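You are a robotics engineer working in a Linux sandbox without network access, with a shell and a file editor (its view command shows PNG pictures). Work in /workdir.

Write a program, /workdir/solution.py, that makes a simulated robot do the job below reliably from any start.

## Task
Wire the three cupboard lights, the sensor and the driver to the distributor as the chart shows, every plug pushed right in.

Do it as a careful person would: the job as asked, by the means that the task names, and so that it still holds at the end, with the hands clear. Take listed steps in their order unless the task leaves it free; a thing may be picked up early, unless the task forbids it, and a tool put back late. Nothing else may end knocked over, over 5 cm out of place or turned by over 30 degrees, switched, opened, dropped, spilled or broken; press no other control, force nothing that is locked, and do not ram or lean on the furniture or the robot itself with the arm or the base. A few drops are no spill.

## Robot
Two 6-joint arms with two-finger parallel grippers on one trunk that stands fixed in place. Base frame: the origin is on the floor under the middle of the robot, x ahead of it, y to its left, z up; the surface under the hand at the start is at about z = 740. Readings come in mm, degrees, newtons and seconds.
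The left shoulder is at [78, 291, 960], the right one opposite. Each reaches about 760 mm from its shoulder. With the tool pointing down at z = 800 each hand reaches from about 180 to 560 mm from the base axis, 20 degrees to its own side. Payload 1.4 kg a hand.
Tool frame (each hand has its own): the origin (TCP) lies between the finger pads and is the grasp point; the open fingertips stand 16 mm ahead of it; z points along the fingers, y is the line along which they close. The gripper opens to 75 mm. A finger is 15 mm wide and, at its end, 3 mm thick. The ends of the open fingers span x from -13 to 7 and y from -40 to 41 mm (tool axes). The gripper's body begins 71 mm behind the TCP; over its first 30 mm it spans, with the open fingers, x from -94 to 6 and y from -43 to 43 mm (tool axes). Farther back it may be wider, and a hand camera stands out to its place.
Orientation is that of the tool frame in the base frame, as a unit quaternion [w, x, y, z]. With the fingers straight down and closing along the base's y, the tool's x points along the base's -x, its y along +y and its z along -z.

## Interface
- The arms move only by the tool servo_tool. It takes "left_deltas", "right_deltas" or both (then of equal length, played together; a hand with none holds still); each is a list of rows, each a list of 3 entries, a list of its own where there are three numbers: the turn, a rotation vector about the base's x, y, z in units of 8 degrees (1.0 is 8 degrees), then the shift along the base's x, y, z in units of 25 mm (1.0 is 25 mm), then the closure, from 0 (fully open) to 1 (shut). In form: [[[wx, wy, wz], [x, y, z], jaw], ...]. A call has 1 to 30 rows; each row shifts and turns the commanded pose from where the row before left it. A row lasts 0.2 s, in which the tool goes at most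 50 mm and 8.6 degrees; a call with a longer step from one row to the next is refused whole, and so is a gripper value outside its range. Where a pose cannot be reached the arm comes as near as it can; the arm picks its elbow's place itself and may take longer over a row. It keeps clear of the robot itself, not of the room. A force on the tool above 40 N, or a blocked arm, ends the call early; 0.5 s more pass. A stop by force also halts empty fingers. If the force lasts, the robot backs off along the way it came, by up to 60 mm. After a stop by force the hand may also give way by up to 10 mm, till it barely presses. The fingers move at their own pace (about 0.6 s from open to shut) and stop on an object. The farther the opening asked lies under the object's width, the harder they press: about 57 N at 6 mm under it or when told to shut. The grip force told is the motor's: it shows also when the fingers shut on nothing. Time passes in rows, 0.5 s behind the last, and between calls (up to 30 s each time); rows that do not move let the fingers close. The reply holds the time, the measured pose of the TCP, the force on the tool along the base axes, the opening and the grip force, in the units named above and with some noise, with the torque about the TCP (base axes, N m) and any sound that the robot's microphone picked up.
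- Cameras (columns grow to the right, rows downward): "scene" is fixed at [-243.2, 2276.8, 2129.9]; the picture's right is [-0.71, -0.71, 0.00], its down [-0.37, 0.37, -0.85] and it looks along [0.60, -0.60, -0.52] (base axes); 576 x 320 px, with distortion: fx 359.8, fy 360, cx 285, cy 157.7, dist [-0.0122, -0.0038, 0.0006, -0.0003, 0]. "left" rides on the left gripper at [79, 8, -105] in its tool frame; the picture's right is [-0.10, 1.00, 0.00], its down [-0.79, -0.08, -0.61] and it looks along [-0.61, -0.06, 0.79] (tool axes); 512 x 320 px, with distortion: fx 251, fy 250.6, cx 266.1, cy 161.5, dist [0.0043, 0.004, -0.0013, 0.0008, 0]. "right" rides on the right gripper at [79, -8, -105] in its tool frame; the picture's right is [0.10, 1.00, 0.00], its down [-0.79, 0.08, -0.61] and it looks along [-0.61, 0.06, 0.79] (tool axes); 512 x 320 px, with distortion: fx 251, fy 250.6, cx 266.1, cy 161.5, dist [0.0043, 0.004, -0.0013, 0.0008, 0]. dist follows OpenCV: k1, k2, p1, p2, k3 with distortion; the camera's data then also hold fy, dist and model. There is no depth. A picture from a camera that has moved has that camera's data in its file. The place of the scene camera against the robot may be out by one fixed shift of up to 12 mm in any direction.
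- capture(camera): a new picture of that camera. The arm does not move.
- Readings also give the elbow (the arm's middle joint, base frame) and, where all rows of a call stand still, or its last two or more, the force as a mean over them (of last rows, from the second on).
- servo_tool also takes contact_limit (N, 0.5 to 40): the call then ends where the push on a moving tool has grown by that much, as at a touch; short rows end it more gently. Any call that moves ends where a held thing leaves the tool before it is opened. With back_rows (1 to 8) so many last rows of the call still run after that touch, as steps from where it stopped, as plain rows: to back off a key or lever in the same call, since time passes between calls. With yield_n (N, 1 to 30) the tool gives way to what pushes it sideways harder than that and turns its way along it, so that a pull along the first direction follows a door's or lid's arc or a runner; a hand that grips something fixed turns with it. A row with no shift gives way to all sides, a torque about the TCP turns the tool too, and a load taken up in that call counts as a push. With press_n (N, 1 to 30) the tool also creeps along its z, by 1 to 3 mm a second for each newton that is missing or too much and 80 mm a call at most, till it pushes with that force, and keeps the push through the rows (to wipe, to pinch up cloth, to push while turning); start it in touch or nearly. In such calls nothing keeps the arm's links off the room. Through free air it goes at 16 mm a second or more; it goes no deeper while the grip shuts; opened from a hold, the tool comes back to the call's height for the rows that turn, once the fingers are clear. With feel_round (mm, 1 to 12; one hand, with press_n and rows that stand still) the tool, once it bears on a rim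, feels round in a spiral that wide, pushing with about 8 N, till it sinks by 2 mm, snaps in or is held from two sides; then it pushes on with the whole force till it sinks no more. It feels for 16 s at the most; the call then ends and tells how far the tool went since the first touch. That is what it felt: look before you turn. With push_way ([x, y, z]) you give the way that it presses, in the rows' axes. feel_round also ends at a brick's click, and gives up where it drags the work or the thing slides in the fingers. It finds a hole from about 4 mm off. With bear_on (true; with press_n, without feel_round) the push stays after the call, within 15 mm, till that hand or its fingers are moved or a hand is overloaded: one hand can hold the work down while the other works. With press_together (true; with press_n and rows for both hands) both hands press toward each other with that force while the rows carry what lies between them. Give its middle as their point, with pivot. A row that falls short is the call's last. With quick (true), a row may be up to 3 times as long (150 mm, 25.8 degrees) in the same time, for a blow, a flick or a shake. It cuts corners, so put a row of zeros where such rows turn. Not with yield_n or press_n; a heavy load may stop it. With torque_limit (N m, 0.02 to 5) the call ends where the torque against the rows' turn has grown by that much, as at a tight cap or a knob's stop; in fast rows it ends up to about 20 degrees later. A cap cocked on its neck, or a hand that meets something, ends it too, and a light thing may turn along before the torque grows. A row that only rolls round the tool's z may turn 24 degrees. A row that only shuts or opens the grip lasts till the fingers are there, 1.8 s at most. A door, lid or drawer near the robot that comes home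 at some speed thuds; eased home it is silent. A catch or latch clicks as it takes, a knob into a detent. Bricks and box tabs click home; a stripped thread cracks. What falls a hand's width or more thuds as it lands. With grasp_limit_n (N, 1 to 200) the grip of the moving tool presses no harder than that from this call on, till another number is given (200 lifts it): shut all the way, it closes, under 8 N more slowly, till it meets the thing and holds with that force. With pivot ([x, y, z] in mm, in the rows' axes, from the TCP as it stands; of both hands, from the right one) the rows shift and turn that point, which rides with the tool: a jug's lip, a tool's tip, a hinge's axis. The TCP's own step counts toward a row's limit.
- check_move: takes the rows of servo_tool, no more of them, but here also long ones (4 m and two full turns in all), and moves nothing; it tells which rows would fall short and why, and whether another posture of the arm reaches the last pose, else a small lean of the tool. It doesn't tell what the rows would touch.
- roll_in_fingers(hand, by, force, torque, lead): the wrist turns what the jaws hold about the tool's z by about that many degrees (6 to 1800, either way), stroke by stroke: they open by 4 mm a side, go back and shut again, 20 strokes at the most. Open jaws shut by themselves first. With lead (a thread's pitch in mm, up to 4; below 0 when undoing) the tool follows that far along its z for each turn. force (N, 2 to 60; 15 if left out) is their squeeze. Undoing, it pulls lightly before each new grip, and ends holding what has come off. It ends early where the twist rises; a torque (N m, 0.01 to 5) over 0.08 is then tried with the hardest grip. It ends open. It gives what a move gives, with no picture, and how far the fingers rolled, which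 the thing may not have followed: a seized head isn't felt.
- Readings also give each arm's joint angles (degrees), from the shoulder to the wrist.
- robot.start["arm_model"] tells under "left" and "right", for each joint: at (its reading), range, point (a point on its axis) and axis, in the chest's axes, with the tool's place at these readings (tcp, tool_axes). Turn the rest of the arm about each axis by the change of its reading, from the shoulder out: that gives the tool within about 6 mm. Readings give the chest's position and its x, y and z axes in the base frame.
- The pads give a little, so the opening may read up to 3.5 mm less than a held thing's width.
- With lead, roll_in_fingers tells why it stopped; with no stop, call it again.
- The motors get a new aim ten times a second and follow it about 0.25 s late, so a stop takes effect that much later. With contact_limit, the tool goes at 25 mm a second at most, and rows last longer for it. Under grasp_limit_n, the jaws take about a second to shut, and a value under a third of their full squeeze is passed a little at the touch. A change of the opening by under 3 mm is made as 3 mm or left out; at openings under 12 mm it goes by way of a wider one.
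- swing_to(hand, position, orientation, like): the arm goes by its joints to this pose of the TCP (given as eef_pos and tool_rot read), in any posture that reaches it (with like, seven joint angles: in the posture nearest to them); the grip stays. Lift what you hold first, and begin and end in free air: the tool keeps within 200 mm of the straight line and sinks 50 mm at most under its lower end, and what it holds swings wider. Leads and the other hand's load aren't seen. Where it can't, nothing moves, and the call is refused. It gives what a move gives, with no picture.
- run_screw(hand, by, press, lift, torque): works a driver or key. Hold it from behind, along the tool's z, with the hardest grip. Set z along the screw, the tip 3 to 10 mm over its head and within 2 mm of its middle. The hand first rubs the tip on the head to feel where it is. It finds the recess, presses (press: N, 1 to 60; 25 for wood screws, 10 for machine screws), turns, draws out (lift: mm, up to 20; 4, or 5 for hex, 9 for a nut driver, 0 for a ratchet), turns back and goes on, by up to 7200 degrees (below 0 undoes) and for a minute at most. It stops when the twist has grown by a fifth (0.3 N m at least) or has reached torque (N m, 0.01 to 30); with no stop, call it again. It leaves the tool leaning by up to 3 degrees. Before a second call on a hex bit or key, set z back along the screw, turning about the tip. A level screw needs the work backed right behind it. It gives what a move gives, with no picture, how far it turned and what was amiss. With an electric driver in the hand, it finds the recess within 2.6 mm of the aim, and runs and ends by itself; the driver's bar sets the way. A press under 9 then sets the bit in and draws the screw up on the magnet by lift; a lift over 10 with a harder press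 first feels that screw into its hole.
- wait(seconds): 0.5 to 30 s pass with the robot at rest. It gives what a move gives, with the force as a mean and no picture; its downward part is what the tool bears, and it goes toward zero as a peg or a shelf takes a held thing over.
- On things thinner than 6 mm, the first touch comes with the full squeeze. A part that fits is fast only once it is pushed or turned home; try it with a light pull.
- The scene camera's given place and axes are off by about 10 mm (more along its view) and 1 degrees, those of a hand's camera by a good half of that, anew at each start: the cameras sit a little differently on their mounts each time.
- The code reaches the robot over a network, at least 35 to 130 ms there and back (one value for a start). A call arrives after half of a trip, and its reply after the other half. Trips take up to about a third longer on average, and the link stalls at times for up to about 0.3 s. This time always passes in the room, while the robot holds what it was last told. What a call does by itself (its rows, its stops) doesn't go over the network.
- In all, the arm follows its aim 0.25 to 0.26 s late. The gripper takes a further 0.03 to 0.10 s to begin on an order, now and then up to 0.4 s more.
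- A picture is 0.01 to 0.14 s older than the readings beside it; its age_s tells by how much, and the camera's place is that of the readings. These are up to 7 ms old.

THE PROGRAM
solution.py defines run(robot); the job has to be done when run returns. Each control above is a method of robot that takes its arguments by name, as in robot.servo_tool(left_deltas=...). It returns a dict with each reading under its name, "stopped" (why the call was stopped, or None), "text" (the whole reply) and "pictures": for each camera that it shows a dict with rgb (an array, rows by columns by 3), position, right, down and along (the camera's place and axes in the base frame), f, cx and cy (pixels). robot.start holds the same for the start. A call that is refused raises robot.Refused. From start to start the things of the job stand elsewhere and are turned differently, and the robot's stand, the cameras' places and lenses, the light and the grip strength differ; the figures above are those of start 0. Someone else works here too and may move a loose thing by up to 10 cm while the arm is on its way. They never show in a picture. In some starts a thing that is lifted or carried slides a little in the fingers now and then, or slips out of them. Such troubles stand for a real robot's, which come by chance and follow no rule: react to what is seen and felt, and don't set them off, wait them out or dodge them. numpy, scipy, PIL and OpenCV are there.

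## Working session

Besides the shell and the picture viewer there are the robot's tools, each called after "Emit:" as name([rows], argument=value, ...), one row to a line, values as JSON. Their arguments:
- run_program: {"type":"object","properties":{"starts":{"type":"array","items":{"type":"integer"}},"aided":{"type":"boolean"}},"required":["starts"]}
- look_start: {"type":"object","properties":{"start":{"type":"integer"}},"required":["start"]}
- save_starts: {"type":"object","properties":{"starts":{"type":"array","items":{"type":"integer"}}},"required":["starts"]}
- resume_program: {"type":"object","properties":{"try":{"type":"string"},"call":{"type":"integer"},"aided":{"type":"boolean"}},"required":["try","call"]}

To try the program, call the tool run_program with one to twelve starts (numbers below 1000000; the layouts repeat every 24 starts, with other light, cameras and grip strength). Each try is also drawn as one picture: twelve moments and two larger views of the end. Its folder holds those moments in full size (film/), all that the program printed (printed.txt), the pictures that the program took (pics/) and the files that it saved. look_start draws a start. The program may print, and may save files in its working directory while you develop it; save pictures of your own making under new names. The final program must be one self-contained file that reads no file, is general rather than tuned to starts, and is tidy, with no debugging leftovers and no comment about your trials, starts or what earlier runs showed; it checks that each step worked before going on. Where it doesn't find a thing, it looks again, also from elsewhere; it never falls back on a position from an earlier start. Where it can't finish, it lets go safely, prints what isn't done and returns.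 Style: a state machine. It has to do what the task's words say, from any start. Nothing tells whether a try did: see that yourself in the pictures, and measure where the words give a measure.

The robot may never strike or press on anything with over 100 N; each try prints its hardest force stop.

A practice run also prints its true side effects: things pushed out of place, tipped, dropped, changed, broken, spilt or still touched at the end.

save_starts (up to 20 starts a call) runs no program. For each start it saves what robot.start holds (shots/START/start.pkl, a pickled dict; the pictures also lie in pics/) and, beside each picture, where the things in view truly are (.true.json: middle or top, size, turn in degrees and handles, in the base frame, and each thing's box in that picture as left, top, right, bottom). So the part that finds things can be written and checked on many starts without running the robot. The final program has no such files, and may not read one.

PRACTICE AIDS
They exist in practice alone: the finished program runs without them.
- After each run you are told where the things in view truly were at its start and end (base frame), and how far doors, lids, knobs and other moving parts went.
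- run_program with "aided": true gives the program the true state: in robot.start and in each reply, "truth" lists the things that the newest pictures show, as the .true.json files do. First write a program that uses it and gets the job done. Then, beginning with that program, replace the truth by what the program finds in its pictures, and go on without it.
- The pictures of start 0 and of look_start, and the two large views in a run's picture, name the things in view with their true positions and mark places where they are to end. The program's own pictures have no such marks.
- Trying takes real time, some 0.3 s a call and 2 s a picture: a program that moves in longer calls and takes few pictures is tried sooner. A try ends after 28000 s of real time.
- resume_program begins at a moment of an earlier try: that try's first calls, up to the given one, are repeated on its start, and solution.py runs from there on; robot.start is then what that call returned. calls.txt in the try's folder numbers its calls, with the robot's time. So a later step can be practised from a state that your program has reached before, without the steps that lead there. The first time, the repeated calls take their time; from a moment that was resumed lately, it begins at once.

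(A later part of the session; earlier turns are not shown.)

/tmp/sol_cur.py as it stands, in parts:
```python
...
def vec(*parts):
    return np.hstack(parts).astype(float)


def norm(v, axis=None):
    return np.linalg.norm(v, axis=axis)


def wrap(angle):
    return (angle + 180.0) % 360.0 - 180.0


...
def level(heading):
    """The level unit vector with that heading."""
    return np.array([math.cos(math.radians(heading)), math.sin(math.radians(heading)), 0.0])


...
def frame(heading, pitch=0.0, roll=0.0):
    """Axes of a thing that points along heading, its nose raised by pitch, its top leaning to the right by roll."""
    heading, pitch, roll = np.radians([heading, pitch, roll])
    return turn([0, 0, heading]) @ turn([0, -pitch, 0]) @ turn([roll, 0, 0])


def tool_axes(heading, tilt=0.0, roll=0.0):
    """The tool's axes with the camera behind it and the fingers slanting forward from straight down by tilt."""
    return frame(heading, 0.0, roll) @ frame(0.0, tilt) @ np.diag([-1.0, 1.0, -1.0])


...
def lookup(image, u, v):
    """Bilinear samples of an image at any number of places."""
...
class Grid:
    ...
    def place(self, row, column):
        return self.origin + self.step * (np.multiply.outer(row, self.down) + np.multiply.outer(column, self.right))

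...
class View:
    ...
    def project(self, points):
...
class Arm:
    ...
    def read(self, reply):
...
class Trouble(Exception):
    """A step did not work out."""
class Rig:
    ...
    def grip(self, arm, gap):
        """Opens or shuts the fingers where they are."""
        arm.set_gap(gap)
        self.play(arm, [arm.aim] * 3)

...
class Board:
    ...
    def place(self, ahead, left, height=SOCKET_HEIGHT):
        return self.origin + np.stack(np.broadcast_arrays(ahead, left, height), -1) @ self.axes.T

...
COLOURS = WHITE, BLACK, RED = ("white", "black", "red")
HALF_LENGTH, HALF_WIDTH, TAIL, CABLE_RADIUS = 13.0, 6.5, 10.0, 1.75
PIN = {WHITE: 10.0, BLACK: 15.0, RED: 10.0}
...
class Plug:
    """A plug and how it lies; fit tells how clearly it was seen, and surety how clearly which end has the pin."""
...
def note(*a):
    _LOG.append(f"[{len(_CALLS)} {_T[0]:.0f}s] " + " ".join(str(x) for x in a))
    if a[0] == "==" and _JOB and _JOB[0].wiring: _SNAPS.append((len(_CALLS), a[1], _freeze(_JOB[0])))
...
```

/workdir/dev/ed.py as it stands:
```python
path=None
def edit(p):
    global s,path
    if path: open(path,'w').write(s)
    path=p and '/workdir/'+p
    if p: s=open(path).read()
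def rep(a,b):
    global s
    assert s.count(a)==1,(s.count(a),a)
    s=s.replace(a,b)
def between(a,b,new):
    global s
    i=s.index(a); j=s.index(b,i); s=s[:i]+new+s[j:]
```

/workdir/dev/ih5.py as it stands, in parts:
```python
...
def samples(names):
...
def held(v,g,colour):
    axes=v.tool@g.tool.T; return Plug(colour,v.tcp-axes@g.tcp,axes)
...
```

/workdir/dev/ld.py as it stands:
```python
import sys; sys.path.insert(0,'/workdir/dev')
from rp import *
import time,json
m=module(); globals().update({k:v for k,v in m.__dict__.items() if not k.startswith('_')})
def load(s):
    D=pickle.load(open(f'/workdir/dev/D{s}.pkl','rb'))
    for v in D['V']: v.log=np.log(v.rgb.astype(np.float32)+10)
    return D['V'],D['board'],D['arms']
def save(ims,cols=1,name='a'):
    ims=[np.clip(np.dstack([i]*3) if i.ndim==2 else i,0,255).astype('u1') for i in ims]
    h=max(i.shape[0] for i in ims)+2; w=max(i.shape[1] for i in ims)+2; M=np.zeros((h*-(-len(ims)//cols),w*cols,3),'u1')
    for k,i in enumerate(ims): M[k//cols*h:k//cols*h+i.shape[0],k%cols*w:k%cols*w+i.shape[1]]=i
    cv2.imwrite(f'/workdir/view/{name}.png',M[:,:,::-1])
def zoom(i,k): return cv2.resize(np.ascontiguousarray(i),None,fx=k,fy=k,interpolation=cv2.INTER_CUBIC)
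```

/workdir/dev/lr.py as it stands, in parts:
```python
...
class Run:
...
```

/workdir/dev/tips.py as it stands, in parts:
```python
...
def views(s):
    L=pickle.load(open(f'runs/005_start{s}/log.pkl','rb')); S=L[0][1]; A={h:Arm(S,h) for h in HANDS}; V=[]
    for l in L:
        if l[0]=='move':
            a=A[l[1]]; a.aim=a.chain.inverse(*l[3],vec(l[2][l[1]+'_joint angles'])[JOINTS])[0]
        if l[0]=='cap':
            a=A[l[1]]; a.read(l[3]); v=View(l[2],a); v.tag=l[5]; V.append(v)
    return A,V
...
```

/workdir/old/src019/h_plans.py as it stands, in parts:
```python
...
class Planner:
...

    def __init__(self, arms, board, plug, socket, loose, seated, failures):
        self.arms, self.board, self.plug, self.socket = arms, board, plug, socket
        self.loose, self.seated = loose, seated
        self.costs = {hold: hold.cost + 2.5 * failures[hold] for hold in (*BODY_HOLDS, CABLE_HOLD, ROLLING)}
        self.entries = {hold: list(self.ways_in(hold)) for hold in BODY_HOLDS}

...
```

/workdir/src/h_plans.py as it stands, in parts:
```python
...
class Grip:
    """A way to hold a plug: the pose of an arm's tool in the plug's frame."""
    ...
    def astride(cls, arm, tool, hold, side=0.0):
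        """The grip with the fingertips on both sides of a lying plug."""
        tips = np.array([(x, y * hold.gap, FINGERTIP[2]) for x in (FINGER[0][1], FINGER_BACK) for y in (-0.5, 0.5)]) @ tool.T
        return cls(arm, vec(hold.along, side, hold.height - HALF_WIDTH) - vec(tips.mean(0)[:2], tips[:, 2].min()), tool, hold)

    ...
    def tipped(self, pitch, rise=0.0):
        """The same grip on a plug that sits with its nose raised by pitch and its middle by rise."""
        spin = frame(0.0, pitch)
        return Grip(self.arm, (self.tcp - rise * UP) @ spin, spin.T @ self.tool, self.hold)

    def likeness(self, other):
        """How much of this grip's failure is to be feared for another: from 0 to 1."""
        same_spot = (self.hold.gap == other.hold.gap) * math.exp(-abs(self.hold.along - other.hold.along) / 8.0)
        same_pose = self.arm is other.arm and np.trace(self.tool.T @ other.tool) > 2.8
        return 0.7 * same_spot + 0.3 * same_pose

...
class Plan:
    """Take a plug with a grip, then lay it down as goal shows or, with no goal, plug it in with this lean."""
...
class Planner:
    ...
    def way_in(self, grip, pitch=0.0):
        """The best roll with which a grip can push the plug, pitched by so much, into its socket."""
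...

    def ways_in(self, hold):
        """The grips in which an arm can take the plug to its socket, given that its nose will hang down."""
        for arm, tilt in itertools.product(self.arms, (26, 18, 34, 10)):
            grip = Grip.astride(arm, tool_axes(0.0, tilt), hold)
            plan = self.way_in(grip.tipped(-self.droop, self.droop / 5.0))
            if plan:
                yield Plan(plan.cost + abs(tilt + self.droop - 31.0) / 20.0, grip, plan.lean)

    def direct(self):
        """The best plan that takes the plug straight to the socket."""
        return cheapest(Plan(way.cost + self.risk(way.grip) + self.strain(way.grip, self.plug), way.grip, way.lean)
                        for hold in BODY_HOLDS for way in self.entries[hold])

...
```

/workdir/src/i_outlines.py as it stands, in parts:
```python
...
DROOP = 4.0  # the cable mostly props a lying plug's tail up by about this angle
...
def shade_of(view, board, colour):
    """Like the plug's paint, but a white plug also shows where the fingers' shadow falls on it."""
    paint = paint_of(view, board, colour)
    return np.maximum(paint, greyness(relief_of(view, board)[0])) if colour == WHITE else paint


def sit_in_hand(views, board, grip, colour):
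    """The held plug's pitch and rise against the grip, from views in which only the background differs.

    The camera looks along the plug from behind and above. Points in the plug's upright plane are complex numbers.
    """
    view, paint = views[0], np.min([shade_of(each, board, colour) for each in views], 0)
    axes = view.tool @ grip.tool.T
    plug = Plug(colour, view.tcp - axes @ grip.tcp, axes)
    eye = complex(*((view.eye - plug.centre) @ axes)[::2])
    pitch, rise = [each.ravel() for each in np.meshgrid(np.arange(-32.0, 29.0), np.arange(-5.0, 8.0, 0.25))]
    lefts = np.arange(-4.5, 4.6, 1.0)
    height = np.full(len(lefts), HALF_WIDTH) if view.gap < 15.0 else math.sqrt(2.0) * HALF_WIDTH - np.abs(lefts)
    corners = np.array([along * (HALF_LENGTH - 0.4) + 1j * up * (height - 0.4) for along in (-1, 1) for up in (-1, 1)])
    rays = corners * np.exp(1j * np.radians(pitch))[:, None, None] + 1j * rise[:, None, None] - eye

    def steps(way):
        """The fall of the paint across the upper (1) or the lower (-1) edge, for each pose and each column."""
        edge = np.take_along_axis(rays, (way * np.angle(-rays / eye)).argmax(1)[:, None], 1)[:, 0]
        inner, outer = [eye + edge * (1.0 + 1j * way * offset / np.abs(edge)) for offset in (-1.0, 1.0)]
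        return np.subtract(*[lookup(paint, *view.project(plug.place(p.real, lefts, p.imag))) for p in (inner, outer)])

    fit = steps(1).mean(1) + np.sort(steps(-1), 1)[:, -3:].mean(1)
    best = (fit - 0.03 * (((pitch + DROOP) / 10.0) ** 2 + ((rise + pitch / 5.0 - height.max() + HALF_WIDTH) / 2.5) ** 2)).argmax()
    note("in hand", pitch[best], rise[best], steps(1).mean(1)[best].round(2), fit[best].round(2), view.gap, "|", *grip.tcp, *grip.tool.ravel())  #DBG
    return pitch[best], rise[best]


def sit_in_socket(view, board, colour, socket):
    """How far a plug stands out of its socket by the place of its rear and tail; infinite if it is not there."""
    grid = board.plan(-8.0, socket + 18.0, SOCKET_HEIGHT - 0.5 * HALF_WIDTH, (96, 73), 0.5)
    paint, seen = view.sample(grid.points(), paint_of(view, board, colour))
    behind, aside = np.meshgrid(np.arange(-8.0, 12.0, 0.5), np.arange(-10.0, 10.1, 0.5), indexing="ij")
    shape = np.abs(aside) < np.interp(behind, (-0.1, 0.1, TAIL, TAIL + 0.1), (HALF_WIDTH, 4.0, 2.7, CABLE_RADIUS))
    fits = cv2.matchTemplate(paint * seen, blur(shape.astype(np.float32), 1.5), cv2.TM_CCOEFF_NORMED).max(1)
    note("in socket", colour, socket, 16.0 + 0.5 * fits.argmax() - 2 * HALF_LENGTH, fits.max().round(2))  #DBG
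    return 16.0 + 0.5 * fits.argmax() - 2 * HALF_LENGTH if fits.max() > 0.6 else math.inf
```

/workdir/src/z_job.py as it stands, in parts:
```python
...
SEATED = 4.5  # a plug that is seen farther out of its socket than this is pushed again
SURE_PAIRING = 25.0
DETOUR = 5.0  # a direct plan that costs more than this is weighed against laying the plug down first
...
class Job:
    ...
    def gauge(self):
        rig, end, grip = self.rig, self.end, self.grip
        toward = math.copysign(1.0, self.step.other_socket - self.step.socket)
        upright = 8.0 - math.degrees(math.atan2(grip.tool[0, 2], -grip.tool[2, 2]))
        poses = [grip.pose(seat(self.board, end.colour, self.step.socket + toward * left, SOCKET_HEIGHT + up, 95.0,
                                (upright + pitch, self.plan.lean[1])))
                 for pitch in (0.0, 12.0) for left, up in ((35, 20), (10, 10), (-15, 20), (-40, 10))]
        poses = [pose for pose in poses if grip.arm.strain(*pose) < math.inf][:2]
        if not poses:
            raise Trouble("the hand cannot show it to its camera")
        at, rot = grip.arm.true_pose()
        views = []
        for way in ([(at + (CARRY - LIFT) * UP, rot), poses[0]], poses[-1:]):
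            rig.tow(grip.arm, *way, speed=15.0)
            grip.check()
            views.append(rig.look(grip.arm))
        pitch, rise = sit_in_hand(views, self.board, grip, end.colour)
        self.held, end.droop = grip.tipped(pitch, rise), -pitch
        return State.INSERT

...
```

```bash
cd /workdir; cat src/g_leads.py; ls runs/030_start145; cat runs/030_start145/printed.txt | tail; tail -5 runs/030_start145/calls.txt
```

```text
# ----------------------------------------------------------------------------------------------------------------
# Plugs and leads on the table. A plug's frame: the middle of its body, x along the pin
# ----------------------------------------------------------------------------------------------------------------

COLOURS = WHITE, BLACK, RED = ("white", "black", "red")
HALF_LENGTH, HALF_WIDTH, TAIL, CABLE_RADIUS = 13.0, 6.5, 10.0, 1.75
PIN = {WHITE: 10.0, BLACK: 15.0, RED: 10.0}
CABLE = {WHITE: 430.0, BLACK: 265.0, RED: 245.0}  # from tail to tail, or to the driver
WORST_MISFIT = 70.0
GREEN = np.float32([-0.2, 1.0, -0.8])
TABLE_FRONT, TABLE_RIGHT, TABLE_LEFT = -248.0, -440.0, 505.0
BODY = np.array(list(itertools.product((-HALF_LENGTH, HALF_LENGTH), *[(-HALF_WIDTH, HALF_WIDTH)] * 2)))


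class Plug:
    """A plug and how it lies; fit tells how clearly it was seen, and surety how clearly which end has the pin."""

    def __init__(self, colour, centre, axes, fit=0.0, surety=0.0):
        self.colour, self.centre, self.axes, self.fit, self.surety = colour, vec(centre), axes, fit, surety

    def reversed(self):
        return Plug(self.colour, self.centre, self.axes * [-1, -1, 1], self.fit, -self.surety)

    @property
    def heading(self):
        return heading_of(self.axes[:, 0])

    def place(self, along, left=0.0, up=0.0):
        return self.centre + np.stack(np.broadcast_arrays(along, left, up), -1) @ self.axes.T

    def __repr__(self):  #DBG
        return f"<{self.colour} {self.centre.round(1)} h{self.heading:.0f} f{self.fit:.2f} s{self.surety:.2f}>"  #DBG


def on_table(local, margin=0.0):
    """Whether these places, in the board's frame, lie on the free part of the table."""
    ahead, left = local[..., 0], local[..., 1]
    plate = (ahead > PLATE[0] - margin) & (left > PLATE[1] - margin) & (left < PLATE[2] + margin)
    return ((ahead > TABLE_FRONT + margin) & (ahead < BACK_WALL - margin) & (left > TABLE_RIGHT + margin)
            & (left < TABLE_LEFT - margin) & ~plate)


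def relief_of(view, board):
    """Each pixel's colour against that of the table around it, and for each paint how far the pixel is to be trusted."""
    colour = np.log(blur(view.rgb.astype(np.float32), 0.6) + 3.0)
    small = cv2.resize(colour, None, fx=0.25, fy=0.25, interpolation=cv2.INTER_AREA)
    pixels = 4.0 * np.indices(small.shape[:2])[::-1].reshape(2, -1).T + 1.5

    def free(height, margin):
        places = view.on_plane(pixels, UP * (TABLE + height))
        inside = on_table(board.local(places), margin) & ((places - view.eye) @ view.axes[:, 2] > 0)
        return inside.reshape(small.shape[:2]).astype(np.float32)

    table = free(0.0, 3.0) * shrink(view.open_mask(), 4)[2::4, 2::4]
    if table.sum() < 30:
        return np.zeros_like(colour), 0.0
    ground = np.broadcast_to(np.median(small[table > 0], 0), small.shape)
    for spread, sigma in ((0.3, 8.0), (0.16, 4.0), (0.12, 3.0)):
        weight = table * np.exp(-((small - ground) ** 2).mean(2) / spread ** 2 - (((small - ground) @ GREEN) / 0.1) ** 2)
        ground = (blur(small * weight[..., None], sigma) + 0.02 * ground) / (blur(weight, sigma) + 0.02)[..., None]
    low, high = free(0.0, 0.0), free(2 * HALF_WIDTH + 1.0, 0.0)
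    ground, trust = [cv2.resize(image, view.rgb.shape[1::-1], interpolation=cv2.INTER_LINEAR)
                     for image in (ground, np.dstack([np.maximum(low, high), low, np.maximum(low, high)]))]
    return colour - ground, trust


def greyness(relief):
    """1 for what lacks the table's green. A shadow is as green as the table, which tells it from a black plug."""
    return np.clip(-blur(relief @ GREEN, 0.6) / 0.17, -0.2, 1.1)


def paints(view, board):
    """How white, black and red each pixel is against the table around it, in three channels of about 0 to 1."""
    relief, trust = relief_of(view, board)
    light, red = relief.mean(2), np.clip((relief[..., 0] - relief[..., 1:].mean(2) - 0.3) / 0.7, 0.0, 1.0)
    grey = greyness(relief) * np.clip(1.0 - 3.0 * red, 0.0, 1.0)
    dark = np.clip((-light - 0.1) / 0.3, 0.0, 1.0)
    white = (1.0 - dark) * (0.4 * grey + 0.6 * np.clip(light / 0.45, -0.2, 1.1) * (red < 0.2))
    black = 0.75 * grey * dark + 0.3 * np.clip((-light - 0.3) / 0.6, 0.0, 1.0) * (red < 0.2)
    return bridged(np.float32(np.dstack([white, black, red]) * (0.4 + 0.6 * trust)))


def bridged(paint):
    """The paints with each of them carried on under the cables of other colours that lie across it."""
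    own = np.maximum(paint, 0.0)
    cover = np.clip(cv2.dilate(own.sum(2, keepdims=True) - own, disc(1)) / 0.5, 0.0, 1.0)
    return paint + cover * (cv2.morphologyEx(paint, cv2.MORPH_CLOSE, disc(6)) - paint)


def before_plate(view, board, paint):
    """The paints with what lies before the plate's grey front judged against that front, where it faces the camera."""
    if board.local(view.eye)[0] > PLATE[0] - 10.0:
        return paint
    light = blur(view.log.mean(2), 0.6)
    front = Grid(board.place(PLATE[0], PLATE[2], PLATE_TOP), -UP, -board.axes[:, 1], (20, int(PLATE[2] - PLATE[1])))
    shades, seen = view.sample(front.points(), light)
    ground = np.ma.median(np.ma.array(shades, mask=~seen), 1, keepdims=True).filled(0.0)
    for spread in (0.3, 0.2, 0.15):
        weight = seen * np.exp(-((shades - ground) / spread) ** 2)
        total, weight = ndimage.gaussian_filter1d([shades * weight, weight], 20.0)
        ground = np.float32((total + 0.02 * ground) / (weight + 0.02))
    places = view.on_plane(np.indices(light.shape)[::-1].reshape(2, -1).T, front.origin, board.axes[:, 0])
    rows, columns = [each.reshape(light.shape) for each in front.cell(places)]
    light -= lookup(ground, columns, rows)
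    own = np.dstack([np.clip(light / 0.5, 0.0, 1.0), np.clip((-light - 0.08) / 0.35, 0.0, 1.0) * (paint[..., 2] < 0.2), paint[..., 2]])
    rays = ((places - view.eye) @ board.axes[:, :2]).reshape(light.shape + (2,))
    share = np.clip(np.minimum(rows, PLATE_TOP - TABLE + 1.0 - rows), 0.0, 1.0) * (columns > 0) * (columns < front.shape[1])
    share *= np.clip((rays[..., 0] / norm(rays, 2) - 0.5) / 0.25, 0.0, 1.0)
    return np.float32(paint + share[..., None] * (own - paint))


def plug_fit(view, image, centres, axes, margin):
    """How well plugs in these poses fit one channel of a view's paints, and what share of each one is in view."""
    eye = np.einsum("nij,ni->nj", axes, view.eye - centres)

    def shade(points):
        values, seen = view.sample(centres[:, None] + np.einsum("nij,pj->npi", axes, points), image)
        return values, seen.astype(np.float32)

    def step(points, normal):
        (inner, seen), (outer, seen_too) = shade(points - margin * normal), shade(points + margin * normal)
        return ((inner - outer) * seen * seen_too).sum(1) / np.maximum((seen * seen_too).sum(1), 0.5 * len(points))

    top, seen = shade(np.array([(x, y, HALF_WIDTH) for x in np.linspace(-10, 10, 5) for y in (-4, 0, 4)]))
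    top = np.minimum(top, 1.0)
    mean = (top * seen).sum(1) / np.maximum(seen.sum(1), 1.0)
    fit = solid = 0.4 * mean + 0.6 * np.sort(np.where(seen > 0, top, mean[:, None]), 1)[:, :7].mean(1)
    for axis, sign in itertools.product((0, 1), (-1, 1)):
        normal, half = sign * np.eye(3)[axis], BODY[-1, axis]
        spots = np.linspace(-11, 11, 7) if axis else (-5.0, -3.5, 3.5, 5.0)
        edge = half * normal + np.outer(spots, np.eye(3)[1 - axis])
        shown = np.clip((eye @ normal - half) / np.maximum(eye[:, 2], 1.0) * HALF_WIDTH / margin, 0.0, 1.0)
        upper, lower = step(edge + HALF_WIDTH * UP, normal), step(edge - (HALF_WIDTH - 1.0) * UP, normal)
        fit = fit + (0.4 if axis else 0.3) * (np.maximum(upper, -0.1) + shown * np.maximum(lower, 0.0))
    return fit * np.clip(0.4 + 1.1 * solid, 0.4, 1.0), seen.mean(1)


def tail_fit(view, image, plug):
    """How clearly a view shows a tail with a cable behind this plug: from about -1 (none) to 1."""
    eye = (view.eye - plug.centre) @ plug.axes

    def shade(along, left, up):
        values, seen = view.sample(plug.place(along, left, up), image)
        hidden = along + (eye[0] - along) * (HALF_WIDTH - up) / (eye[2] - up) > -HALF_LENGTH - 1.5
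        return (np.clip(values / 0.8, 0.0, 1.0) - 0.5) * (seen & ~(hidden & (eye[0] > along)))

    flanks = shade(np.array([-15.5, -18.0, -20.5]), np.array([[-2.3], [2.3]]), 1.0).mean()
    swing, bend, run = np.meshgrid(np.arange(-24, 25, 6), np.arange(-2.4, 2.5, 0.4), np.arange(2, 40, 4), indexing="ij")
    arcs = -HALF_LENGTH - TAIL - 4.0 * np.exp(1j * np.radians(swing + bend * run)).cumsum(2)
    cable = np.average(shade(arcs.real, arcs.imag, np.maximum(-0.2 * run, -4.5)), 2, 50.0 - run).max()
    return 0.8 * flanks + 1.2 * cable


class Scan:
    """What some views of the table show of the plugs and leads."""

    def __init__(self, views, board):
        self.views, self.board = views, board
        self.paints = {view: before_plate(view, board, paints(view, board)) for view in views}

    def picture(self, grid):
        """The paints on a raster, and how well each cell is seen."""
        return mosaic(self.views, grid.points(), self.paints.get)

    def witnesses(self, colour, point):
        """The views that see a point best, each with its weight and its paint of a colour."""
        rated = [(view.sample(point)[1] * (view.eye[2] - TABLE) / norm(view.eye - point) ** 2, view) for view in self.views]
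        return [(quality ** 2, view, np.ascontiguousarray(self.paints[view][..., COLOURS.index(colour)]))
                for quality, view in sorted(rated, key=lambda pair: -pair[0])[:3] if quality > 0]

    def fits(self, colour, centres, axes, margin):
        total, weights = np.zeros(len(centres)), 1e-30
        for weight, view, image in self.witnesses(colour, centres.mean(0)):
            fit, share = plug_fit(view, image, centres, axes, margin)
            weight *= share.mean() ** 4 + 1e-3
            total, weights = total + weight * fit, weights + weight
        return total / weights

    def tail(self, plug):
        """How clearly the views show a tail with a cable behind this plug, or 0 if none of them can tell."""
        witnesses = self.witnesses(plug.colour, plug.place(-HALF_LENGTH))
        return (sum(weight * tail_fit(view, image, plug) for weight, view, image in witnesses)
                / (1e-30 + sum(weight for weight, _, _ in witnesses)))

    def orient(self, plug):
        """The plug, turned round if the cable is seen at its other end."""
        plug.surety = self.tail(plug) - self.tail(plug.reversed())
        return plug if plug.surety > 0 else plug.reversed()

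    def search(self, plug, reach, step, turns, margin):
        """The best of the poses around that of a plug."""
        shifts = np.arange(-reach, reach + 0.01, step)
        centres = plug.place(*np.meshgrid(shifts, shifts)).reshape(-1, 3)
        axes = np.array([frame(plug.heading + angle) for angle in turns])
        centres, axes = np.repeat(centres, len(axes), 0), np.tile(axes, (len(centres), 1, 1))
        fits = self.fits(plug.colour, centres, axes, margin)
        return Plug(plug.colour, centres[fits.argmax()], axes[fits.argmax()], fits.max())

    def sharpen(self, plug):
        plug = self.search(plug, 3.0, 1.0, np.arange(-12, 13, 4), 1.6)
        return self.search(plug, 1.0, 0.5, np.arange(-3, 4, 1.5), 1.2)

    def plugs(self, colour, around=None, reach=None):
        """All that may be plugs of a colour, the clearest first."""
        if around is None:
            grid = self.board.plan(60, TABLE_LEFT, TABLE + 11.0, (215, 630), 1.5)
        else:
            grid = Grid(vec(around[:2] + reach, TABLE + 11.0), (-1, 0, 0), (0, -1, 0), (int(reach / 0.75),) * 2, 1.5)
        picture, quality = self.picture(grid)
        inside = on_table(self.board.local(grid.points()), -4.0) & (quality > 0.2)
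        solid = blur(cv2.morphologyEx(np.clip(picture[..., COLOURS.index(colour)], 0, 1) * inside, cv2.MORPH_OPEN, disc(2)), 4.0)
        peaks = np.argwhere((solid == cv2.dilate(solid, disc(5))) & (solid > 0.12))
        found = []
        for row, column in sorted(peaks, key=lambda peak: -solid[tuple(peak)])[:16]:
            plug = Plug(colour, vec(grid.place(row, column)[:2], TABLE + HALF_WIDTH), np.eye(3))
            found.append(self.sharpen(self.search(plug, 7.5, 2.5, np.arange(0, 180, 15), 2.4)))
        distinct = []
        for plug in sorted(found, key=lambda each: -each.fit):
            local = self.board.local(plug.centre)
            if on_table(local, 2.0 if local[0] < 15.0 else 30.0) and not any(overlap(plug, other) for other in distinct):
                distinct.append(self.orient(plug))
        return distinct

    def misfits(self, plugs):
        """For each two of these white plugs, how badly a white cable of the right length fits between their tails."""
        grid = self.board.plan(20.0, TABLE_LEFT, TABLE + 3.0, (290, 945))
        picture, quality = self.picture(grid)
        gaps = np.where(quality > 0.2, 1.0 - np.clip(blur(picture[..., 0], 0.7) / 0.7, 0.0, 1.0), 0.6).astype(np.float32)
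        tails, ways = [np.array([complex(*grid.cell(plug.place(along))) for plug in plugs])
                       for along in (-HALF_LENGTH - TAIL, -HALF_LENGTH - TAIL - 1.0)]
        ways = ways - tails
        costs = np.empty((len(plugs), len(plugs)))
        for k, (tail, way) in enumerate(zip(tails, ways)):
            ends, courses, cost = trace(gaps, tail, way, CABLE[WHITE])
            miss = (ends[:, None] - tails) / ways
            costs[k] = (cost[:, None] + (miss.real / 3.0) ** 2 + (miss.imag / 2.0) ** 2
                        + (np.angle(-courses[:, None] / ways, deg=True) / 15.0) ** 2).min(0)
        return np.minimum(0.5 * (costs + costs.T), WORST_MISFIT)


def trace(gaps, start, way, length):
    """The ends, last directions and costs of the smooth lines of that length that keep best off the gaps.

    Places and directions are complex numbers: row + i * column.
    """
    count, bends = round(length / 6.0), np.array([-24.0, -12.0, -4.0, 0.0, 4.0, 12.0, 24.0])
    ends, ways, costs = np.array([start]), np.array([way]), np.zeros(1)
    for _ in range(count):
        ways = ways[:, None] * np.exp(1j * np.radians(bends))
        middles, ends = [(ends[:, None] + ways * part * length / count).ravel() for part in (0.5, 1.0)]
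        costs = (costs[:, None] + (bends / 22.0) ** 2).ravel() + sum(lookup(gaps, p.imag, p.real) for p in (middles, ends))
        ways, order = ways.ravel(), costs.argsort()
        cells = np.round(ends.real / 2.0) + 1e3 * np.round(ends.imag / 3.0) + 1e6 * np.round(np.angle(ways, deg=True) / 10.0)
        keep = order[np.sort(np.unique(cells[order], return_index=True)[1])[:1500]]
        ends, ways, costs = ends[keep], ways[keep], costs[keep]
    return ends, ways, costs


def overlap(plug, other):
    axis, other_axis = [each.place(np.linspace(-11, 11, 6)) for each in (plug, other)]
    return norm(axis[:, None, :2] - other_axis[:, :2], 2).min() < 8.0
calls.txt
film
film.png
pics
printed.txt
solution.py
190 317.4 s servo_tool
191 319.1 s servo_tool
192 320.3 s servo_tool
193 323.3 s servo_tool
194 327.4 s servo_tool
```

```bash
cd /workdir
cat dev/ed.py; cat dev/ih5.py | head -40; cat dev/lr.py; grep -n "droop\|DROOP\|tipped" src/*.py
```

```text
path=None
def edit(p):
    global s,path
    if path: open(path,'w').write(s)
    path=p and '/workdir/'+p
    if p: s=open(path).read()
def rep(a,b):
    global s
    assert s.count(a)==1,(s.count(a),a)
    s=s.replace(a,b)
def between(a,b,new):
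    global s
    i=s.index(a); j=s.index(b,i); s=s[:i]+new+s[j:]
"""ih5.py RUN.. : in-hand pairs with the fitted outline; samples() for tuning"""
exec(open('/workdir/dev/lr.py').read())
def samples(names):
    for n in names:
        R=Run(n)
        for i,l in enumerate(R.log):
            if '] plan ' in l: colour=l.split('] plan ')[1].split()[0]
            if '] in hand' in l:
                k=int(l[1:].split()[0]); x=np.array(list(map(float,l.split('|')[1].split())))
                ks=sorted(j for j in R.D['views'] if j<=k)[-2:]; V=[R.view(j) for j in ks]
                after=[]
                for t in R.log[i+1:]:
                    if '== ' in t and 'INSERT' not in t: break
                    after.append(t)
                yield R,k,colour,V,Grip(V[0].arm,x[:3],x[3:].reshape(3,3),BODY_HOLDS[0]),after
def held(v,g,colour):
    axes=v.tool@g.tool.T; return Plug(colour,v.tcp-axes@g.tcp,axes)
def crop(v,p0,img,k,draw=()):
    u,w=map(int,v.project(p0.place(-3.0))); off=(u-20,w-30)
    im=np.ascontiguousarray(zoom(img[w-30:w+32,u-20:u+20].astype('f4'),k).clip(0,255).astype('u1'))
    for q,col in draw:
        for x,z in ((13,6.5),(-13,6.5),(-13,-6.5)):
            for ys in ((-10,-7),(7,10)):
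                a=(np.column_stack(v.project(q.place(np.array([x,x]),np.array(ys),z)))-off+.5)*k-.5; cv2.line(im,np.int32(a[0]*8),np.int32(a[1]*8),col,1,cv2.LINE_AA,3)
    return np.ascontiguousarray(im[::-1,::-1])
if __name__=='__main__':
    out=[]; K=float(os.environ.get('K',4)); pick=os.environ.get('C')
    for R,k,colour,V,g,after in samples(sys.argv[1:]):
        if pick and colour not in pick and str(k) not in pick.split(','): continue
        pitch,rise=sit_in_hand(V,R.board,g,colour); p0=held(V[0],g,colour); p1=held(V[0],g.tipped(pitch,rise),colour)
        paint=np.min([shade_of(v,R.board,colour) for v in V],0)
        ims=[crop(V[0],p0,255*(v.rgb/255)**.6,K,[(p1,(255,255,0))]) for v in V]+[crop(V[0],p0,np.dstack([paint*200+30]*3),K,[(p1,(255,255,0))])]
        cv2.putText(ims[0],f"{R.name[-3:]} {k}",(2,12),0,.4,(255,255,0)); cv2.putText(ims[2],f"{pitch:.0f} {rise:.1f} {'ok' if any('snap' in t for t in after) else 'X'}",(2,12),0,.4,(0,255,255))
        out.append(np.hstack(ims))
    a=int(os.environ.get('A',0)); save(out[a:a+int(os.environ.get('M',20))],int(1500//out[0].shape[1]),'b')
"""lr: R=Run(name): .board .arms .view(call) .groups() of consecutive scans"""
exec(open('/workdir/dev/ld.py').read())
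import re
class Run:
    def __init__(s,name):
        s.d='/workdir/runs/'+name; s.name=name; s.start,s.calls=m._history(s.d); s.D=pickle.load(open(s.d+'/views.pkl','rb')); s.board=Board(*s.D['board'])
        s.arms=[Arm(s.start,h) for h in HANDS]
        for a in s.arms: a.__dict__.update(s.D['arms'][a.hand]); a.model=m._long(a.model)
        s.log=open(s.d+'/log.txt').read().splitlines()
    def view(s,k):
        v=View.__new__(View); v.__dict__.update(s.D['views'][k]); v.arm=s.arms[HANDS.index(v.hand)]; v._open=None
        v.rgb=cv2.imread(s.calls[k-1][2]['pictures'][v.hand]['file'])[:,:,::-1].copy(); v.log=np.log(v.rgb.astype(np.float32)+10); return v
    def states(s,name):
        """lists of capture calls within each visit of that state"""
        marks=[(int(l[1:].split()[0]),l.split('== ')[1].strip()) for l in s.log if '] == ' in l]+[(10**6,'')]
        return [g for (a,n),(b,_) in zip(marks,marks[1:]) if n==name and (g:=[k for k in s.D['views'] if a<k<=b])]
def outline(im,v,p,colour,k=1,off=(0,0)):
    pts=np.column_stack(v.project(p.place(*BODY.T))); pts=(pts-off+.5)*k-.5
    for i,j in itertools.combinations(range(8),2):
        if (BODY[i]!=BODY[j]).sum()==1 and (BODY[i,2]>0 or BODY[j,2]>0): cv2.line(im,np.int32(pts[i]*8),np.int32(pts[j]*8),colour,1,cv2.LINE_AA,3)
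    a=(np.column_stack(v.project(p.place(np.array([13,13+PIN[p.colour]]))))-off+.5)*k-.5; cv2.line(im,np.int32(a[0]*8),np.int32(a[1]*8),colour,1,cv2.LINE_AA,3)
src/h_plans.py:49:    def tipped(self, pitch, rise=0.0):
src/h_plans.py:108:    def __init__(self, arms, board, plug, socket, loose, seated, failures, droop):
src/h_plans.py:110:        self.loose, self.seated, self.failures, self.droop = loose, seated, failures, droop
src/h_plans.py:145:            plan = self.way_in(grip.tipped(-self.droop, self.droop / 5.0))
src/h_plans.py:147:                yield Plan(plan.cost + abs(tilt + self.droop - 31.0) / 20.0, grip, plan.lean)
src/i_outlines.py:5:DROOP = 4.0  # the cable mostly props a lying plug's tail up by about this angle
src/i_outlines.py:40:    best = (fit - 0.03 * (((pitch + DROOP) / 10.0) ** 2 + ((rise + pitch / 5.0 - height.max() + HALF_WIDTH) / 2.5) ** 2)).argmax()
src/j_wiring.py:15:        self.in_sight, self.snapped, self.droop = False, False, DROOP
src/z_job.py:176:        return Planner(self.arms, board, plug, self.step.socket, loose, seated, end.failures, end.droop)
src/z_job.py:316:        self.held, end.droop = grip.tipped(pitch, rise), -pitch
src/z_job.py:434:        end.reseats, end.droop = end.reseats + 1, 0.0
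```

```bash
cd /workdir; cat dev/ih7.py; cat dev/ih8.py | head -30; cat dev/build.py
```

```text
"""ih7.py : in-hand samples -> inhand.pkl (with the truth where a run was aided)"""
exec(open('/workdir/dev/ih5.py').read().split("if __name__")[0])
import glob
names=sorted(os.path.basename(os.path.dirname(d)) for p in ('025','028','03[0-9]') for d in glob.glob(f'/workdir/runs/{p}_start*/log.txt'))
S=[]; gauges={}
def gauge_of(R):
    """rigid map from the program's frame to the true one, from close looks at lying plugs"""
    A=[];B=[]
    for l in R.log:
        g=re.search(r'^\[(\d+).*\] plan (\w+) \[ *([-\d.]+) +([-\d.]+) *\] (-?\d+)',l)
        if g and 'truth' in R.calls[int(g[1])-1][2] and int(g[1]) in R.D['views']:
            p=R.board.place(float(g[3]),float(g[4]),TABLE+6.5)+level(float(g[5]))*(PIN[g[2]]-10)/2
            T=[t for t in R.calls[int(g[1])-1][2]['truth'] if t['name']==g[2]+' plug']
            if T: t=min(T,key=lambda t:norm(vec(t['centre'])-p)); A.append(p); B.append(t['centre'])
    if not A: return None
    A,B=np.array(A),np.array(B); keep=np.ones(len(A),bool)
    for _ in range(4):
        a,b=A[keep,0]+1j*A[keep,1],B[keep,0]+1j*B[keep,1]; r=np.vdot(a-a.mean(),b-b.mean()); r/=abs(r); sh=b.mean()-r*a.mean()
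        e=abs(r*(A[:,0]+1j*A[:,1])+sh-B[:,0]-1j*B[:,1]); keep=e<max(2.5*np.median(e),1.5)
    print(R.name,len(A),keep.sum(),np.median(e).round(2)); return r,sh
for R,k,colour,V,g,after in samples(names):
    v=V[0]; p0=held(v,g,colour); l=next(l for l in R.log if l.startswith(f'[{k} ') and 'in hand' in l).split('in hand')[1].split()
    paint=np.min([shade_of(x,R.board,colour) for x in V],0)
    u,w=map(int,v.project(p0.place(-3.0))); truth=None
    if 'truth' in R.calls[k-1][2]:
        if R.name not in gauges: gauges[R.name]=gauge_of(R)
        r,sh=gauges[R.name]; truth=[]
        for x in V:
            q=held(x,g,colour); T=[t for t in R.calls[x.call-1][2]['truth'] if t['name']==colour+' plug']
            t=min(T,key=lambda t:norm(vec(t['centre'])-q.centre)); c=(complex(*t['centre'][:2])-sh)/r; c=vec(c.real,c.imag,t['centre'][2])
            el=np.degrees(np.arcsin(q.axes[2,0])); ax=frame(q.heading,t['tilt']-90)[:,0]
            truth.append((t['tilt']-90-el,*((c-ax*(PIN[colour]-10)/2-q.centre)@q.axes)))
        truth=np.mean(truth,0)
    S.append(dict(name=R.name,k=k,colour=colour,eye=(v.eye-p0.centre)@p0.axes,p0=(p0.centre,p0.axes),cam=(v.eye,v.axes,v.lens,v.dist),gap=v.gap,off=(u-40,w-50),
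      rgb=[x.rgb[w-50:w+50,u-40:u+40].copy() for x in V],paint=paint[w-50:w+50,u-40:u+40].copy(),truth=truth,
      paints=[paints(x,R.board)[w-50:w+50,u-40:u+40].copy() for x in V],grey=[greyness(relief_of(x,R.board)[0])[w-50:w+50,u-40:u+40].copy() for x in V],
      fit=(float(l[0]),float(l[1])),ok=any('snap' in t for t in after),after=after,tcp=g.tcp,tool=g.tool))
pickle.dump(S,open('/workdir/dev/inhand.pkl','wb')); print(len(S))
for col in COLOURS:
    A=np.array([(*s['fit'],*s['truth']) for s in S if s['truth'] is not None and s['colour']==col and s['ok'] and s['gap']<15])
    print(col,len(A),'fit pitch,rise; true pitch,along,left,up',np.median(A,0).round(2),(1.48*np.median(abs(A-np.median(A,0)),0)).round(2))
for s in S:
    if s['truth'] is not None and (not s['ok'] or abs(s['truth'][0])>4 or s['gap']>15 or abs(s['truth'][1])>2.5): print(s['name'][-3:],s['k'],s['colour'],s['gap'],s['ok'],s['fit'],s['truth'].round(1))
exec(open('/workdir/dev/lr.py').read())
S=pickle.load(open('/workdir/dev/inhand.pkl','rb'))
def cam(s):
    v=View.__new__(View); v.eye,v.axes,lens,v.dist=s['cam']; v.lens=lens.copy(); v.lens[:2,2]-=s['off']; v.gap=s['gap']; return v
def posed(s,pitch,rise):
    p0=Plug(s['colour'],*s['p0']); return Plug(s['colour'],p0.place(0,0,rise),p0.axes@frame(0,pitch))
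if __name__=='__main__':
  rows=[]
  for col in COLOURS:
    out=[]
    for s in sorted([s for s in S if s['colour']==col],key=lambda s:(not s['ok'],s['name'],s['k'])):
        v=cam(s); p=posed(s,*s['fit']); e=p.place(-13,0,6.5); ray=(e-v.eye)/norm(e-v.eye); up=np.cross(ray,p.axes[:,1])
        t,y=np.meshgrid(np.arange(18,-24,-.25),np.arange(-4.5,4.6,.5),indexing='ij'); pts=e+t[...,None]*up+y[...,None]*p.axes[:,1]
        L=np.log(np.mean(s['rgb'],0).astype('f4').mean(2)+5); a=lookup(L,*v.project(pts)).mean(1)
        r=a-ndimage.gaussian_filter1d(a,7); im=np.clip(128+r*900,0,255)[:,None].repeat(9,1); im=np.dstack([im]*3)
        im[:4]=(0,255,0) if s['ok'] else (255,0,0); im[72,:2]=(255,255,0); out.append(im)
    out=np.hstack(out)
    for a in range(0,out.shape[1],1500): rows.append(np.pad(out[:,a:a+1500],((0,4),(0,1500-out[:,a:a+1500].shape[1]),(0,0))))
  cv2.imwrite('/workdir/view/b.png',np.vstack(rows)[:,:,::-1].astype('u1'))
import glob,sys,re
# build.py final | [LIMIT=s] [AS=STATE] build.py dev [experiment.py|-] [run:n[:STATE] ...]
def source(extra=None,final=False,resume=None):
    parts=[open(f).read().rstrip('\n')+'\n' for f in sorted(glob.glob('/workdir/src/*.py'))]
    s='\n\n'.join(parts)
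    if final: return ''.join(l for l in s.splitlines(True) if not l.rstrip().endswith('#DBG'))
    if extra and extra!='-':
        for e in extra.split(','): s+='\n\n'+open(e).read()
    return s+f'\n\n_RESUME = {resume!r}\n'+open('/workdir/dev/hooks.py').read()
if __name__=='__main__':
    a=sys.argv+[None]*5
    s=source(a[2],a[1]=='final',[('/workdir/runs/'+x.split(':')[0],int(x.split(':')[1]),(x.split(':')+[None])[2]) for x in a[3:] if x])
    import os
    if a[1]!='final' and os.environ.get('LIMIT'): s=s.replace('_LIMIT = 1800','_LIMIT = '+os.environ['LIMIT'])
    if os.environ.get('AS'): s=s.replace('_RESUME_AS = None','_RESUME_AS = %r'%os.environ['AS'])
    compile(s,'solution.py','exec'); open('/workdir/solution.py','w').write(s); print(len(s.splitlines()),'lines')
```

```bash
cd /workdir; cp -r src old/src030; cat > /tmp/e1.py <<'E'
exec(open('/workdir/dev/ed.py').read())
edit('src/i_outlines.py')
rep('''DROOP = 4.0  # the cable mostly props a lying plug's tail up by about this angle


''','''
''')
between('def sit_in_hand','def sit_in_socket','''def sit_in_hand(views, board, grip, colour):
    """The held plug's pitch and shift against the grip, from views in which only the background differs.

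    The camera looks along the plug from behind and above. It sees the plug's outline, and a bright ridge on its rear
    top edge. Points in the plug's upright plane are complex numbers. Most plugs sit just as they lay: level.
    """
    view, paint = views[0], np.min([shade_of(each, board, colour) for each in views], 0)
    light = np.log(np.mean([each.rgb for each in views], (0, 3), np.float32) + 10.0)
    axes = view.tool @ grip.tool.T
    plug = Plug(colour, view.tcp - axes @ grip.tcp, axes)
    eye = complex(*((view.eye - plug.centre) @ axes)[::2])
    lefts = np.arange(-4.5, 4.6, 1.0)
    height = np.full(len(lefts), HALF_WIDTH) if view.gap < 15.0 else math.sqrt(2.0) * HALF_WIDTH - np.abs(lefts)
    pitch, along, slip = np.mgrid[-40.0:30.1, -7.0:7.1:0.5, -2.0:2.1].reshape(3, -1)
    rise = np.maximum(-0.25 * pitch, 0.12 * pitch) + slip * (0.35 + 0.06 * np.abs(pitch)) + height.max() - HALF_WIDTH
    roundings = ((-1, 1, 0.0), (1, 1, 0.0 if colour == WHITE else 0.35), (-1, -1, 1.2), (1, -1, 1.2))
    corners = np.array([ahead * (HALF_LENGTH - inset) + 1j * up * (height - inset) for ahead, up, inset in roundings])
    rays = corners * np.exp(1j * np.radians(pitch))[:, None, None] + (along + 1j * rise)[:, None, None] - eye

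    def shade(image, edge, above):
        point = eye + edge * (1.0 + 1j * above / np.abs(edge))
        return lookup(image, *view.project(plug.place(point.real, lefts, point.imag)))

    def steps(way):
        """The fall of the paint across the upper (1) or the lower (-1) outline, for each pose and each column."""
        edge = np.take_along_axis(rays, (way * np.angle(-rays / eye)).argmax(1)[:, None], 1)[:, 0]
        return shade(paint, edge, -way) - shade(paint, edge, way)

    over, crest, under = [shade(light, rays[:, 0], above).mean(1) for above in (1.85, -0.15, -2.15)]
    ridge = (np.minimum(crest - over, 0.3) + np.minimum(crest - under, 0.3)) / 0.6
    ridge_shows = np.clip(np.angle(rays[:, 1] / rays[:, 0]).mean(1) * abs(eye) / 3.0 - 1.0, 0.0, 1.0)
    fit = steps(1).mean(1) + 0.8 * np.sort(steps(-1), 1)[:, -3:].mean(1) + 0.7 * ridge_shows * np.maximum(ridge - 0.3, 0.0)
    oddity = 0.2 * (1.0 - np.exp(-(pitch / 1.5) ** 2)) + 0.003 * np.abs(pitch) + 0.02 * slip ** 2 + 0.005 * along ** 2
    best = (fit - oddity).argmax()
    note("in hand", pitch[best], rise[best].round(2), along[best], fit[best].round(2), view.gap, "|", *grip.tcp, *grip.tool.ravel())  #DBG
    return pitch[best], vec(along[best], 0.0, rise[best])


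''')
edit('src/h_plans.py')
between('    def tipped','    def likeness','''    def tipped(self, pitch, shift):
        """The same grip on a plug that sits with its nose raised by pitch and its middle moved by shift."""
        spin = frame(0.0, pitch)
        return Grip(self.arm, (self.tcp - shift) @ spin, spin.T @ self.tool, self.hold)

''')
rep('failures, droop):','failures):')
rep('self.loose, self.seated, self.failures, self.droop = loose, seated, failures, droop','self.loose, self.seated, self.failures = loose, seated, failures')
between('    def ways_in','    def direct','''    def ways_in(self, hold):
        """The grips in which an arm can take the plug to its socket."""
        for arm, tilt in itertools.product(self.arms, (26, 18, 34, 10)):
            plan = self.way_in(Grip.astride(arm, tool_axes(0.0, tilt), hold))
            if plan:
                yield Plan(plan.cost + abs(tilt - 27.0) / 20.0, plan.grip, plan.lean)

''')
edit('src/j_wiring.py')
rep('self.in_sight, self.snapped, self.droop = False, False, DROOP','self.in_sight = self.snapped = False')
edit('src/z_job.py')
rep(', end.failures, end.droop)',', end.failures)')
rep('''        pitch, rise = sit_in_hand(views, self.board, grip, end.colour)
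        self.held, end.droop = grip.tipped(pitch, rise), -pitch
''','''        pitch, shift = sit_in_hand(views, self.board, grip, end.colour)
        if abs(pitch) > ASKEW and end.handled < 5:
            raise Trouble("it hangs askew in the fingers")
        self.held = grip.tipped(pitch, shift)
''')
rep('end.reseats, end.droop = end.reseats + 1, 0.0','end.reseats += 1')
rep('SURE_PAIRING = 25.0','ASKEW = 18.0  # a plug that is pitched by more than this in the fingers is laid down and taken anew\nSURE_PAIRING = 25.0')
edit('dev/ih5.py')
rep('pitch,rise=sit_in_hand(V,R.board,g,colour); p0=held(V[0],g,colour); p1=held(V[0],g.tipped(pitch,rise),colour)','pitch,shift=sit_in_hand(V,R.board,g,colour); rise=shift[2]; p0=held(V[0],g,colour); p1=held(V[0],g.tipped(pitch,shift),colour)')
edit(None)
E
python3 /tmp/e1.py; head -12 src/i_outlines.py; cat dev/ld.py
cat > dev/ih13.py <<'E'
"""ported gauge against truth, and true pin tip offsets before the push"""
exec(open('/workdir/dev/ih5.py').read().split("if __name__")[0])
import glob,time
S={(s['name'],s['k']):s for s in pickle.load(open('/workdir/dev/inhand.pkl','rb'))}
names=sorted(os.path.basename(os.path.dirname(d)) for d in glob.glob('/workdir/runs/030_start*/log.txt'))
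E=[];T=[]
for R,k,colour,V,g,after in samples(names):
    t0=time.process_time(); pitch,shift=sit_in_hand(V,R.board,g,colour); T.append(time.process_time()-t0)
    s=S[R.name,k]; t=s['truth']; E.append((pitch-t[0],shift[0]-t[1],shift[2]-t[3]))
    if abs(pitch)>1 or abs(t[0])>3: print(R.name,k,colour,pitch,shift,t.round(1))
E=np.array(E); print(np.median(E,0),1.48*np.median(abs(E-np.median(E,0)),0),np.percentile(abs(E),95,0),np.mean(T))
E
python3 dev/ih13.py
```

```text
# ----------------------------------------------------------------------------------------------------------------
# A plug's outline against the table tells how it sits in the fingers, or in its socket
# ----------------------------------------------------------------------------------------------------------------


def paint_of(view, board, colour):
    return np.ascontiguousarray(paints(view, board)[..., COLOURS.index(colour)])


def shade_of(view, board, colour):
    """Like the plug's paint, but a white plug also shows where the fingers' shadow falls on it."""
    paint = paint_of(view, board, colour)
import sys; sys.path.insert(0,'/workdir/dev')
from rp import *
import time,json
m=module(); globals().update({k:v for k,v in m.__dict__.items() if not k.startswith('_')})
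def load(s):
    D=pickle.load(open(f'/workdir/dev/D{s}.pkl','rb'))
    for v in D['V']: v.log=np.log(v.rgb.astype(np.float32)+10)
    return D['V'],D['board'],D['arms']
def save(ims,cols=1,name='a'):
    ims=[np.clip(np.dstack([i]*3) if i.ndim==2 else i,0,255).astype('u1') for i in ims]
    h=max(i.shape[0] for i in ims)+2; w=max(i.shape[1] for i in ims)+2; M=np.zeros((h*-(-len(ims)//cols),w*cols,3),'u1')
    for k,i in enumerate(ims): M[k//cols*h:k//cols*h+i.shape[0],k%cols*w:k%cols*w+i.shape[1]]=i
    cv2.imwrite(f'/workdir/view/{name}.png',M[:,:,::-1])
def zoom(i,k): return cv2.resize(np.ascontiguousarray(i),None,fx=k,fy=k,interpolation=cv2.INTER_CUBIC)
030_start144 602 black -4.0 [1. 0. 1.] [-5.   0.6  0.2  0.9]
030_start146 591 black -27.0 [ 1.5   0.   10.69] [-34.5  -1.2   0.4  10.7]
030_start146 620 black -35.0 [-1.5  0.  11.2] [-71.6  -2.9   0.3  12.7]
030_start146 680 black -23.0 [1.5  0.   7.48] [-24.    0.8  -0.    8.8]
030_start148 436 white 0.0 [1. 0. 0.] [-3.8  0.3  0.1 -0.1]
030_start160 536 white 27.0 [-1.5   0.    3.24] [19.  -5.3  0.1  1.8]
030_start160 730 black -6.0 [3.  0.  1.5] [-9.6  0.3  1.1  2.4]
030_start160 747 black 5.0 [6.  0.  1.9] [2.2 0.1 0.9 4.2]
030_start164 718 black 7.0 [4.   0.   1.61] [9.7 5.2 0.  0.8]
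030_start167 668 red -1.0 [4.   0.   0.25] [-4.1  3.3  1.8  2.2]
[ 0.1  -0.04  0.1 ] [0.31 0.99 0.51] [3.03 2.59 1.26] 0.12281004578095238
```

```bash
cd /workdir; cat > dev/t50.py <<'E'
"""true pin tip against the socket at the end of the settle before a push (aided runs)"""
exec(open('/workdir/dev/lr.py').read())
import glob
rows=[]
for d in sorted(glob.glob(f'/workdir/runs/{sys.argv[1]}_start*/log.txt')):
    R=Run(os.path.basename(os.path.dirname(d)))
    last={}
    for c in R.calls:
        if not isinstance(c[2],str):
            for t in c[2].get('truth',[]): last.setdefault(t['name'],None)
    for i,l in enumerate(R.log):
        if '] plan ' in l: colour=l.split('] plan ')[1].split()[0]; sock=float(l.split(' to ')[1].split()[0])
        if '] in hand' in l: fit=l.split('in hand')[1].split()[:3]
        if '] probe' in l:
            k=int(l[1:].split()[0]); c=R.calls[k-1][2]
            after=list(itertools.takewhile(lambda t:'== ' not in t,R.log[i:])); k2=int(after[-1][1:].split()[0]); ok=any('snap' in t for t in after)
            def plug(c):
                T=[t for t in c.get('truth',[]) if t['name']==colour+' plug']; p=R.board.place(-15,sock,771)
                return min(T,key=lambda t:norm(vec(t['centre'])-p)) if T else None
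            a=plug(c); 
            e=None
            for kk in range(len(R.calls)-1,k2,-1):
                if isinstance(R.calls[kk][2],str): continue
                b=plug(R.calls[kk][2])
                if b and a and norm(vec(b['centre'])-a['centre'])<32 and abs(b['centre'][2]-771)<2: e=b; break
            if not rows: print(a,e)
            if a and e:
                half=(36+PIN[colour])/2
                yaw=wrap(2*(a['turn']-e['turn']))/2
                tip=vec(a['centre'])+half*frame(R.board.heading+yaw,a['tilt']-90)[:,0]-vec(e['centre'])-half*level(R.board.heading)
                tip=tip@R.board.axes; probe=eval(l.split('probe ')[1].split(']')[0]+']')
                rows.append((COLOURS.index(colour),ok,*tip,a['tilt']-90,yaw,*probe,float(fit[0]),float(fit[1])))
                if not ok: print(R.name,k,colour,tip.round(1),'pitch',round(a['tilt']-90,1),'yaw',round(yaw,1),probe,fit)
A=np.array(rows); np.set_printoptions(precision=2,suppress=True,linewidth=200)
for c in range(3):
    B=A[(A[:,0]==c)&(A[:,1]==1)]; print(COLOURS[c],len(B),'tip ahead,left,up,pitch,yaw,probe,fit',np.median(B[:,2:],0),1.48*np.median(abs(B[:,2:]-np.median(B[:,2:],0)),0),'min',B[:,2:7].min(0),'max',B[:,2:7].max(0))
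E
python3 dev/t50.py 030
```

```text
{'name': 'white plug', 'centre': [454.0, 76.0, 771.0], 'size': [13.0, 13.0, 46.0], 'yaw': -109.0, 'tilt': 90, 'foot_top_z': [764.0, 778.0]} {'name': 'white plug', 'centre': [468.0, 75.0, 771.0], 'size': [13.0, 13.0, 46.0], 'yaw': 144.0, 'tilt': 90, 'foot_top_z': [764.0, 778.0]}Traceback (most recent call last):
  File "/workdir/dev/t50.py", line 29, in <module>
    yaw=wrap(2*(a['turn']-e['turn']))/2
                ~^^^^^^^^
KeyError: 'turn'
```

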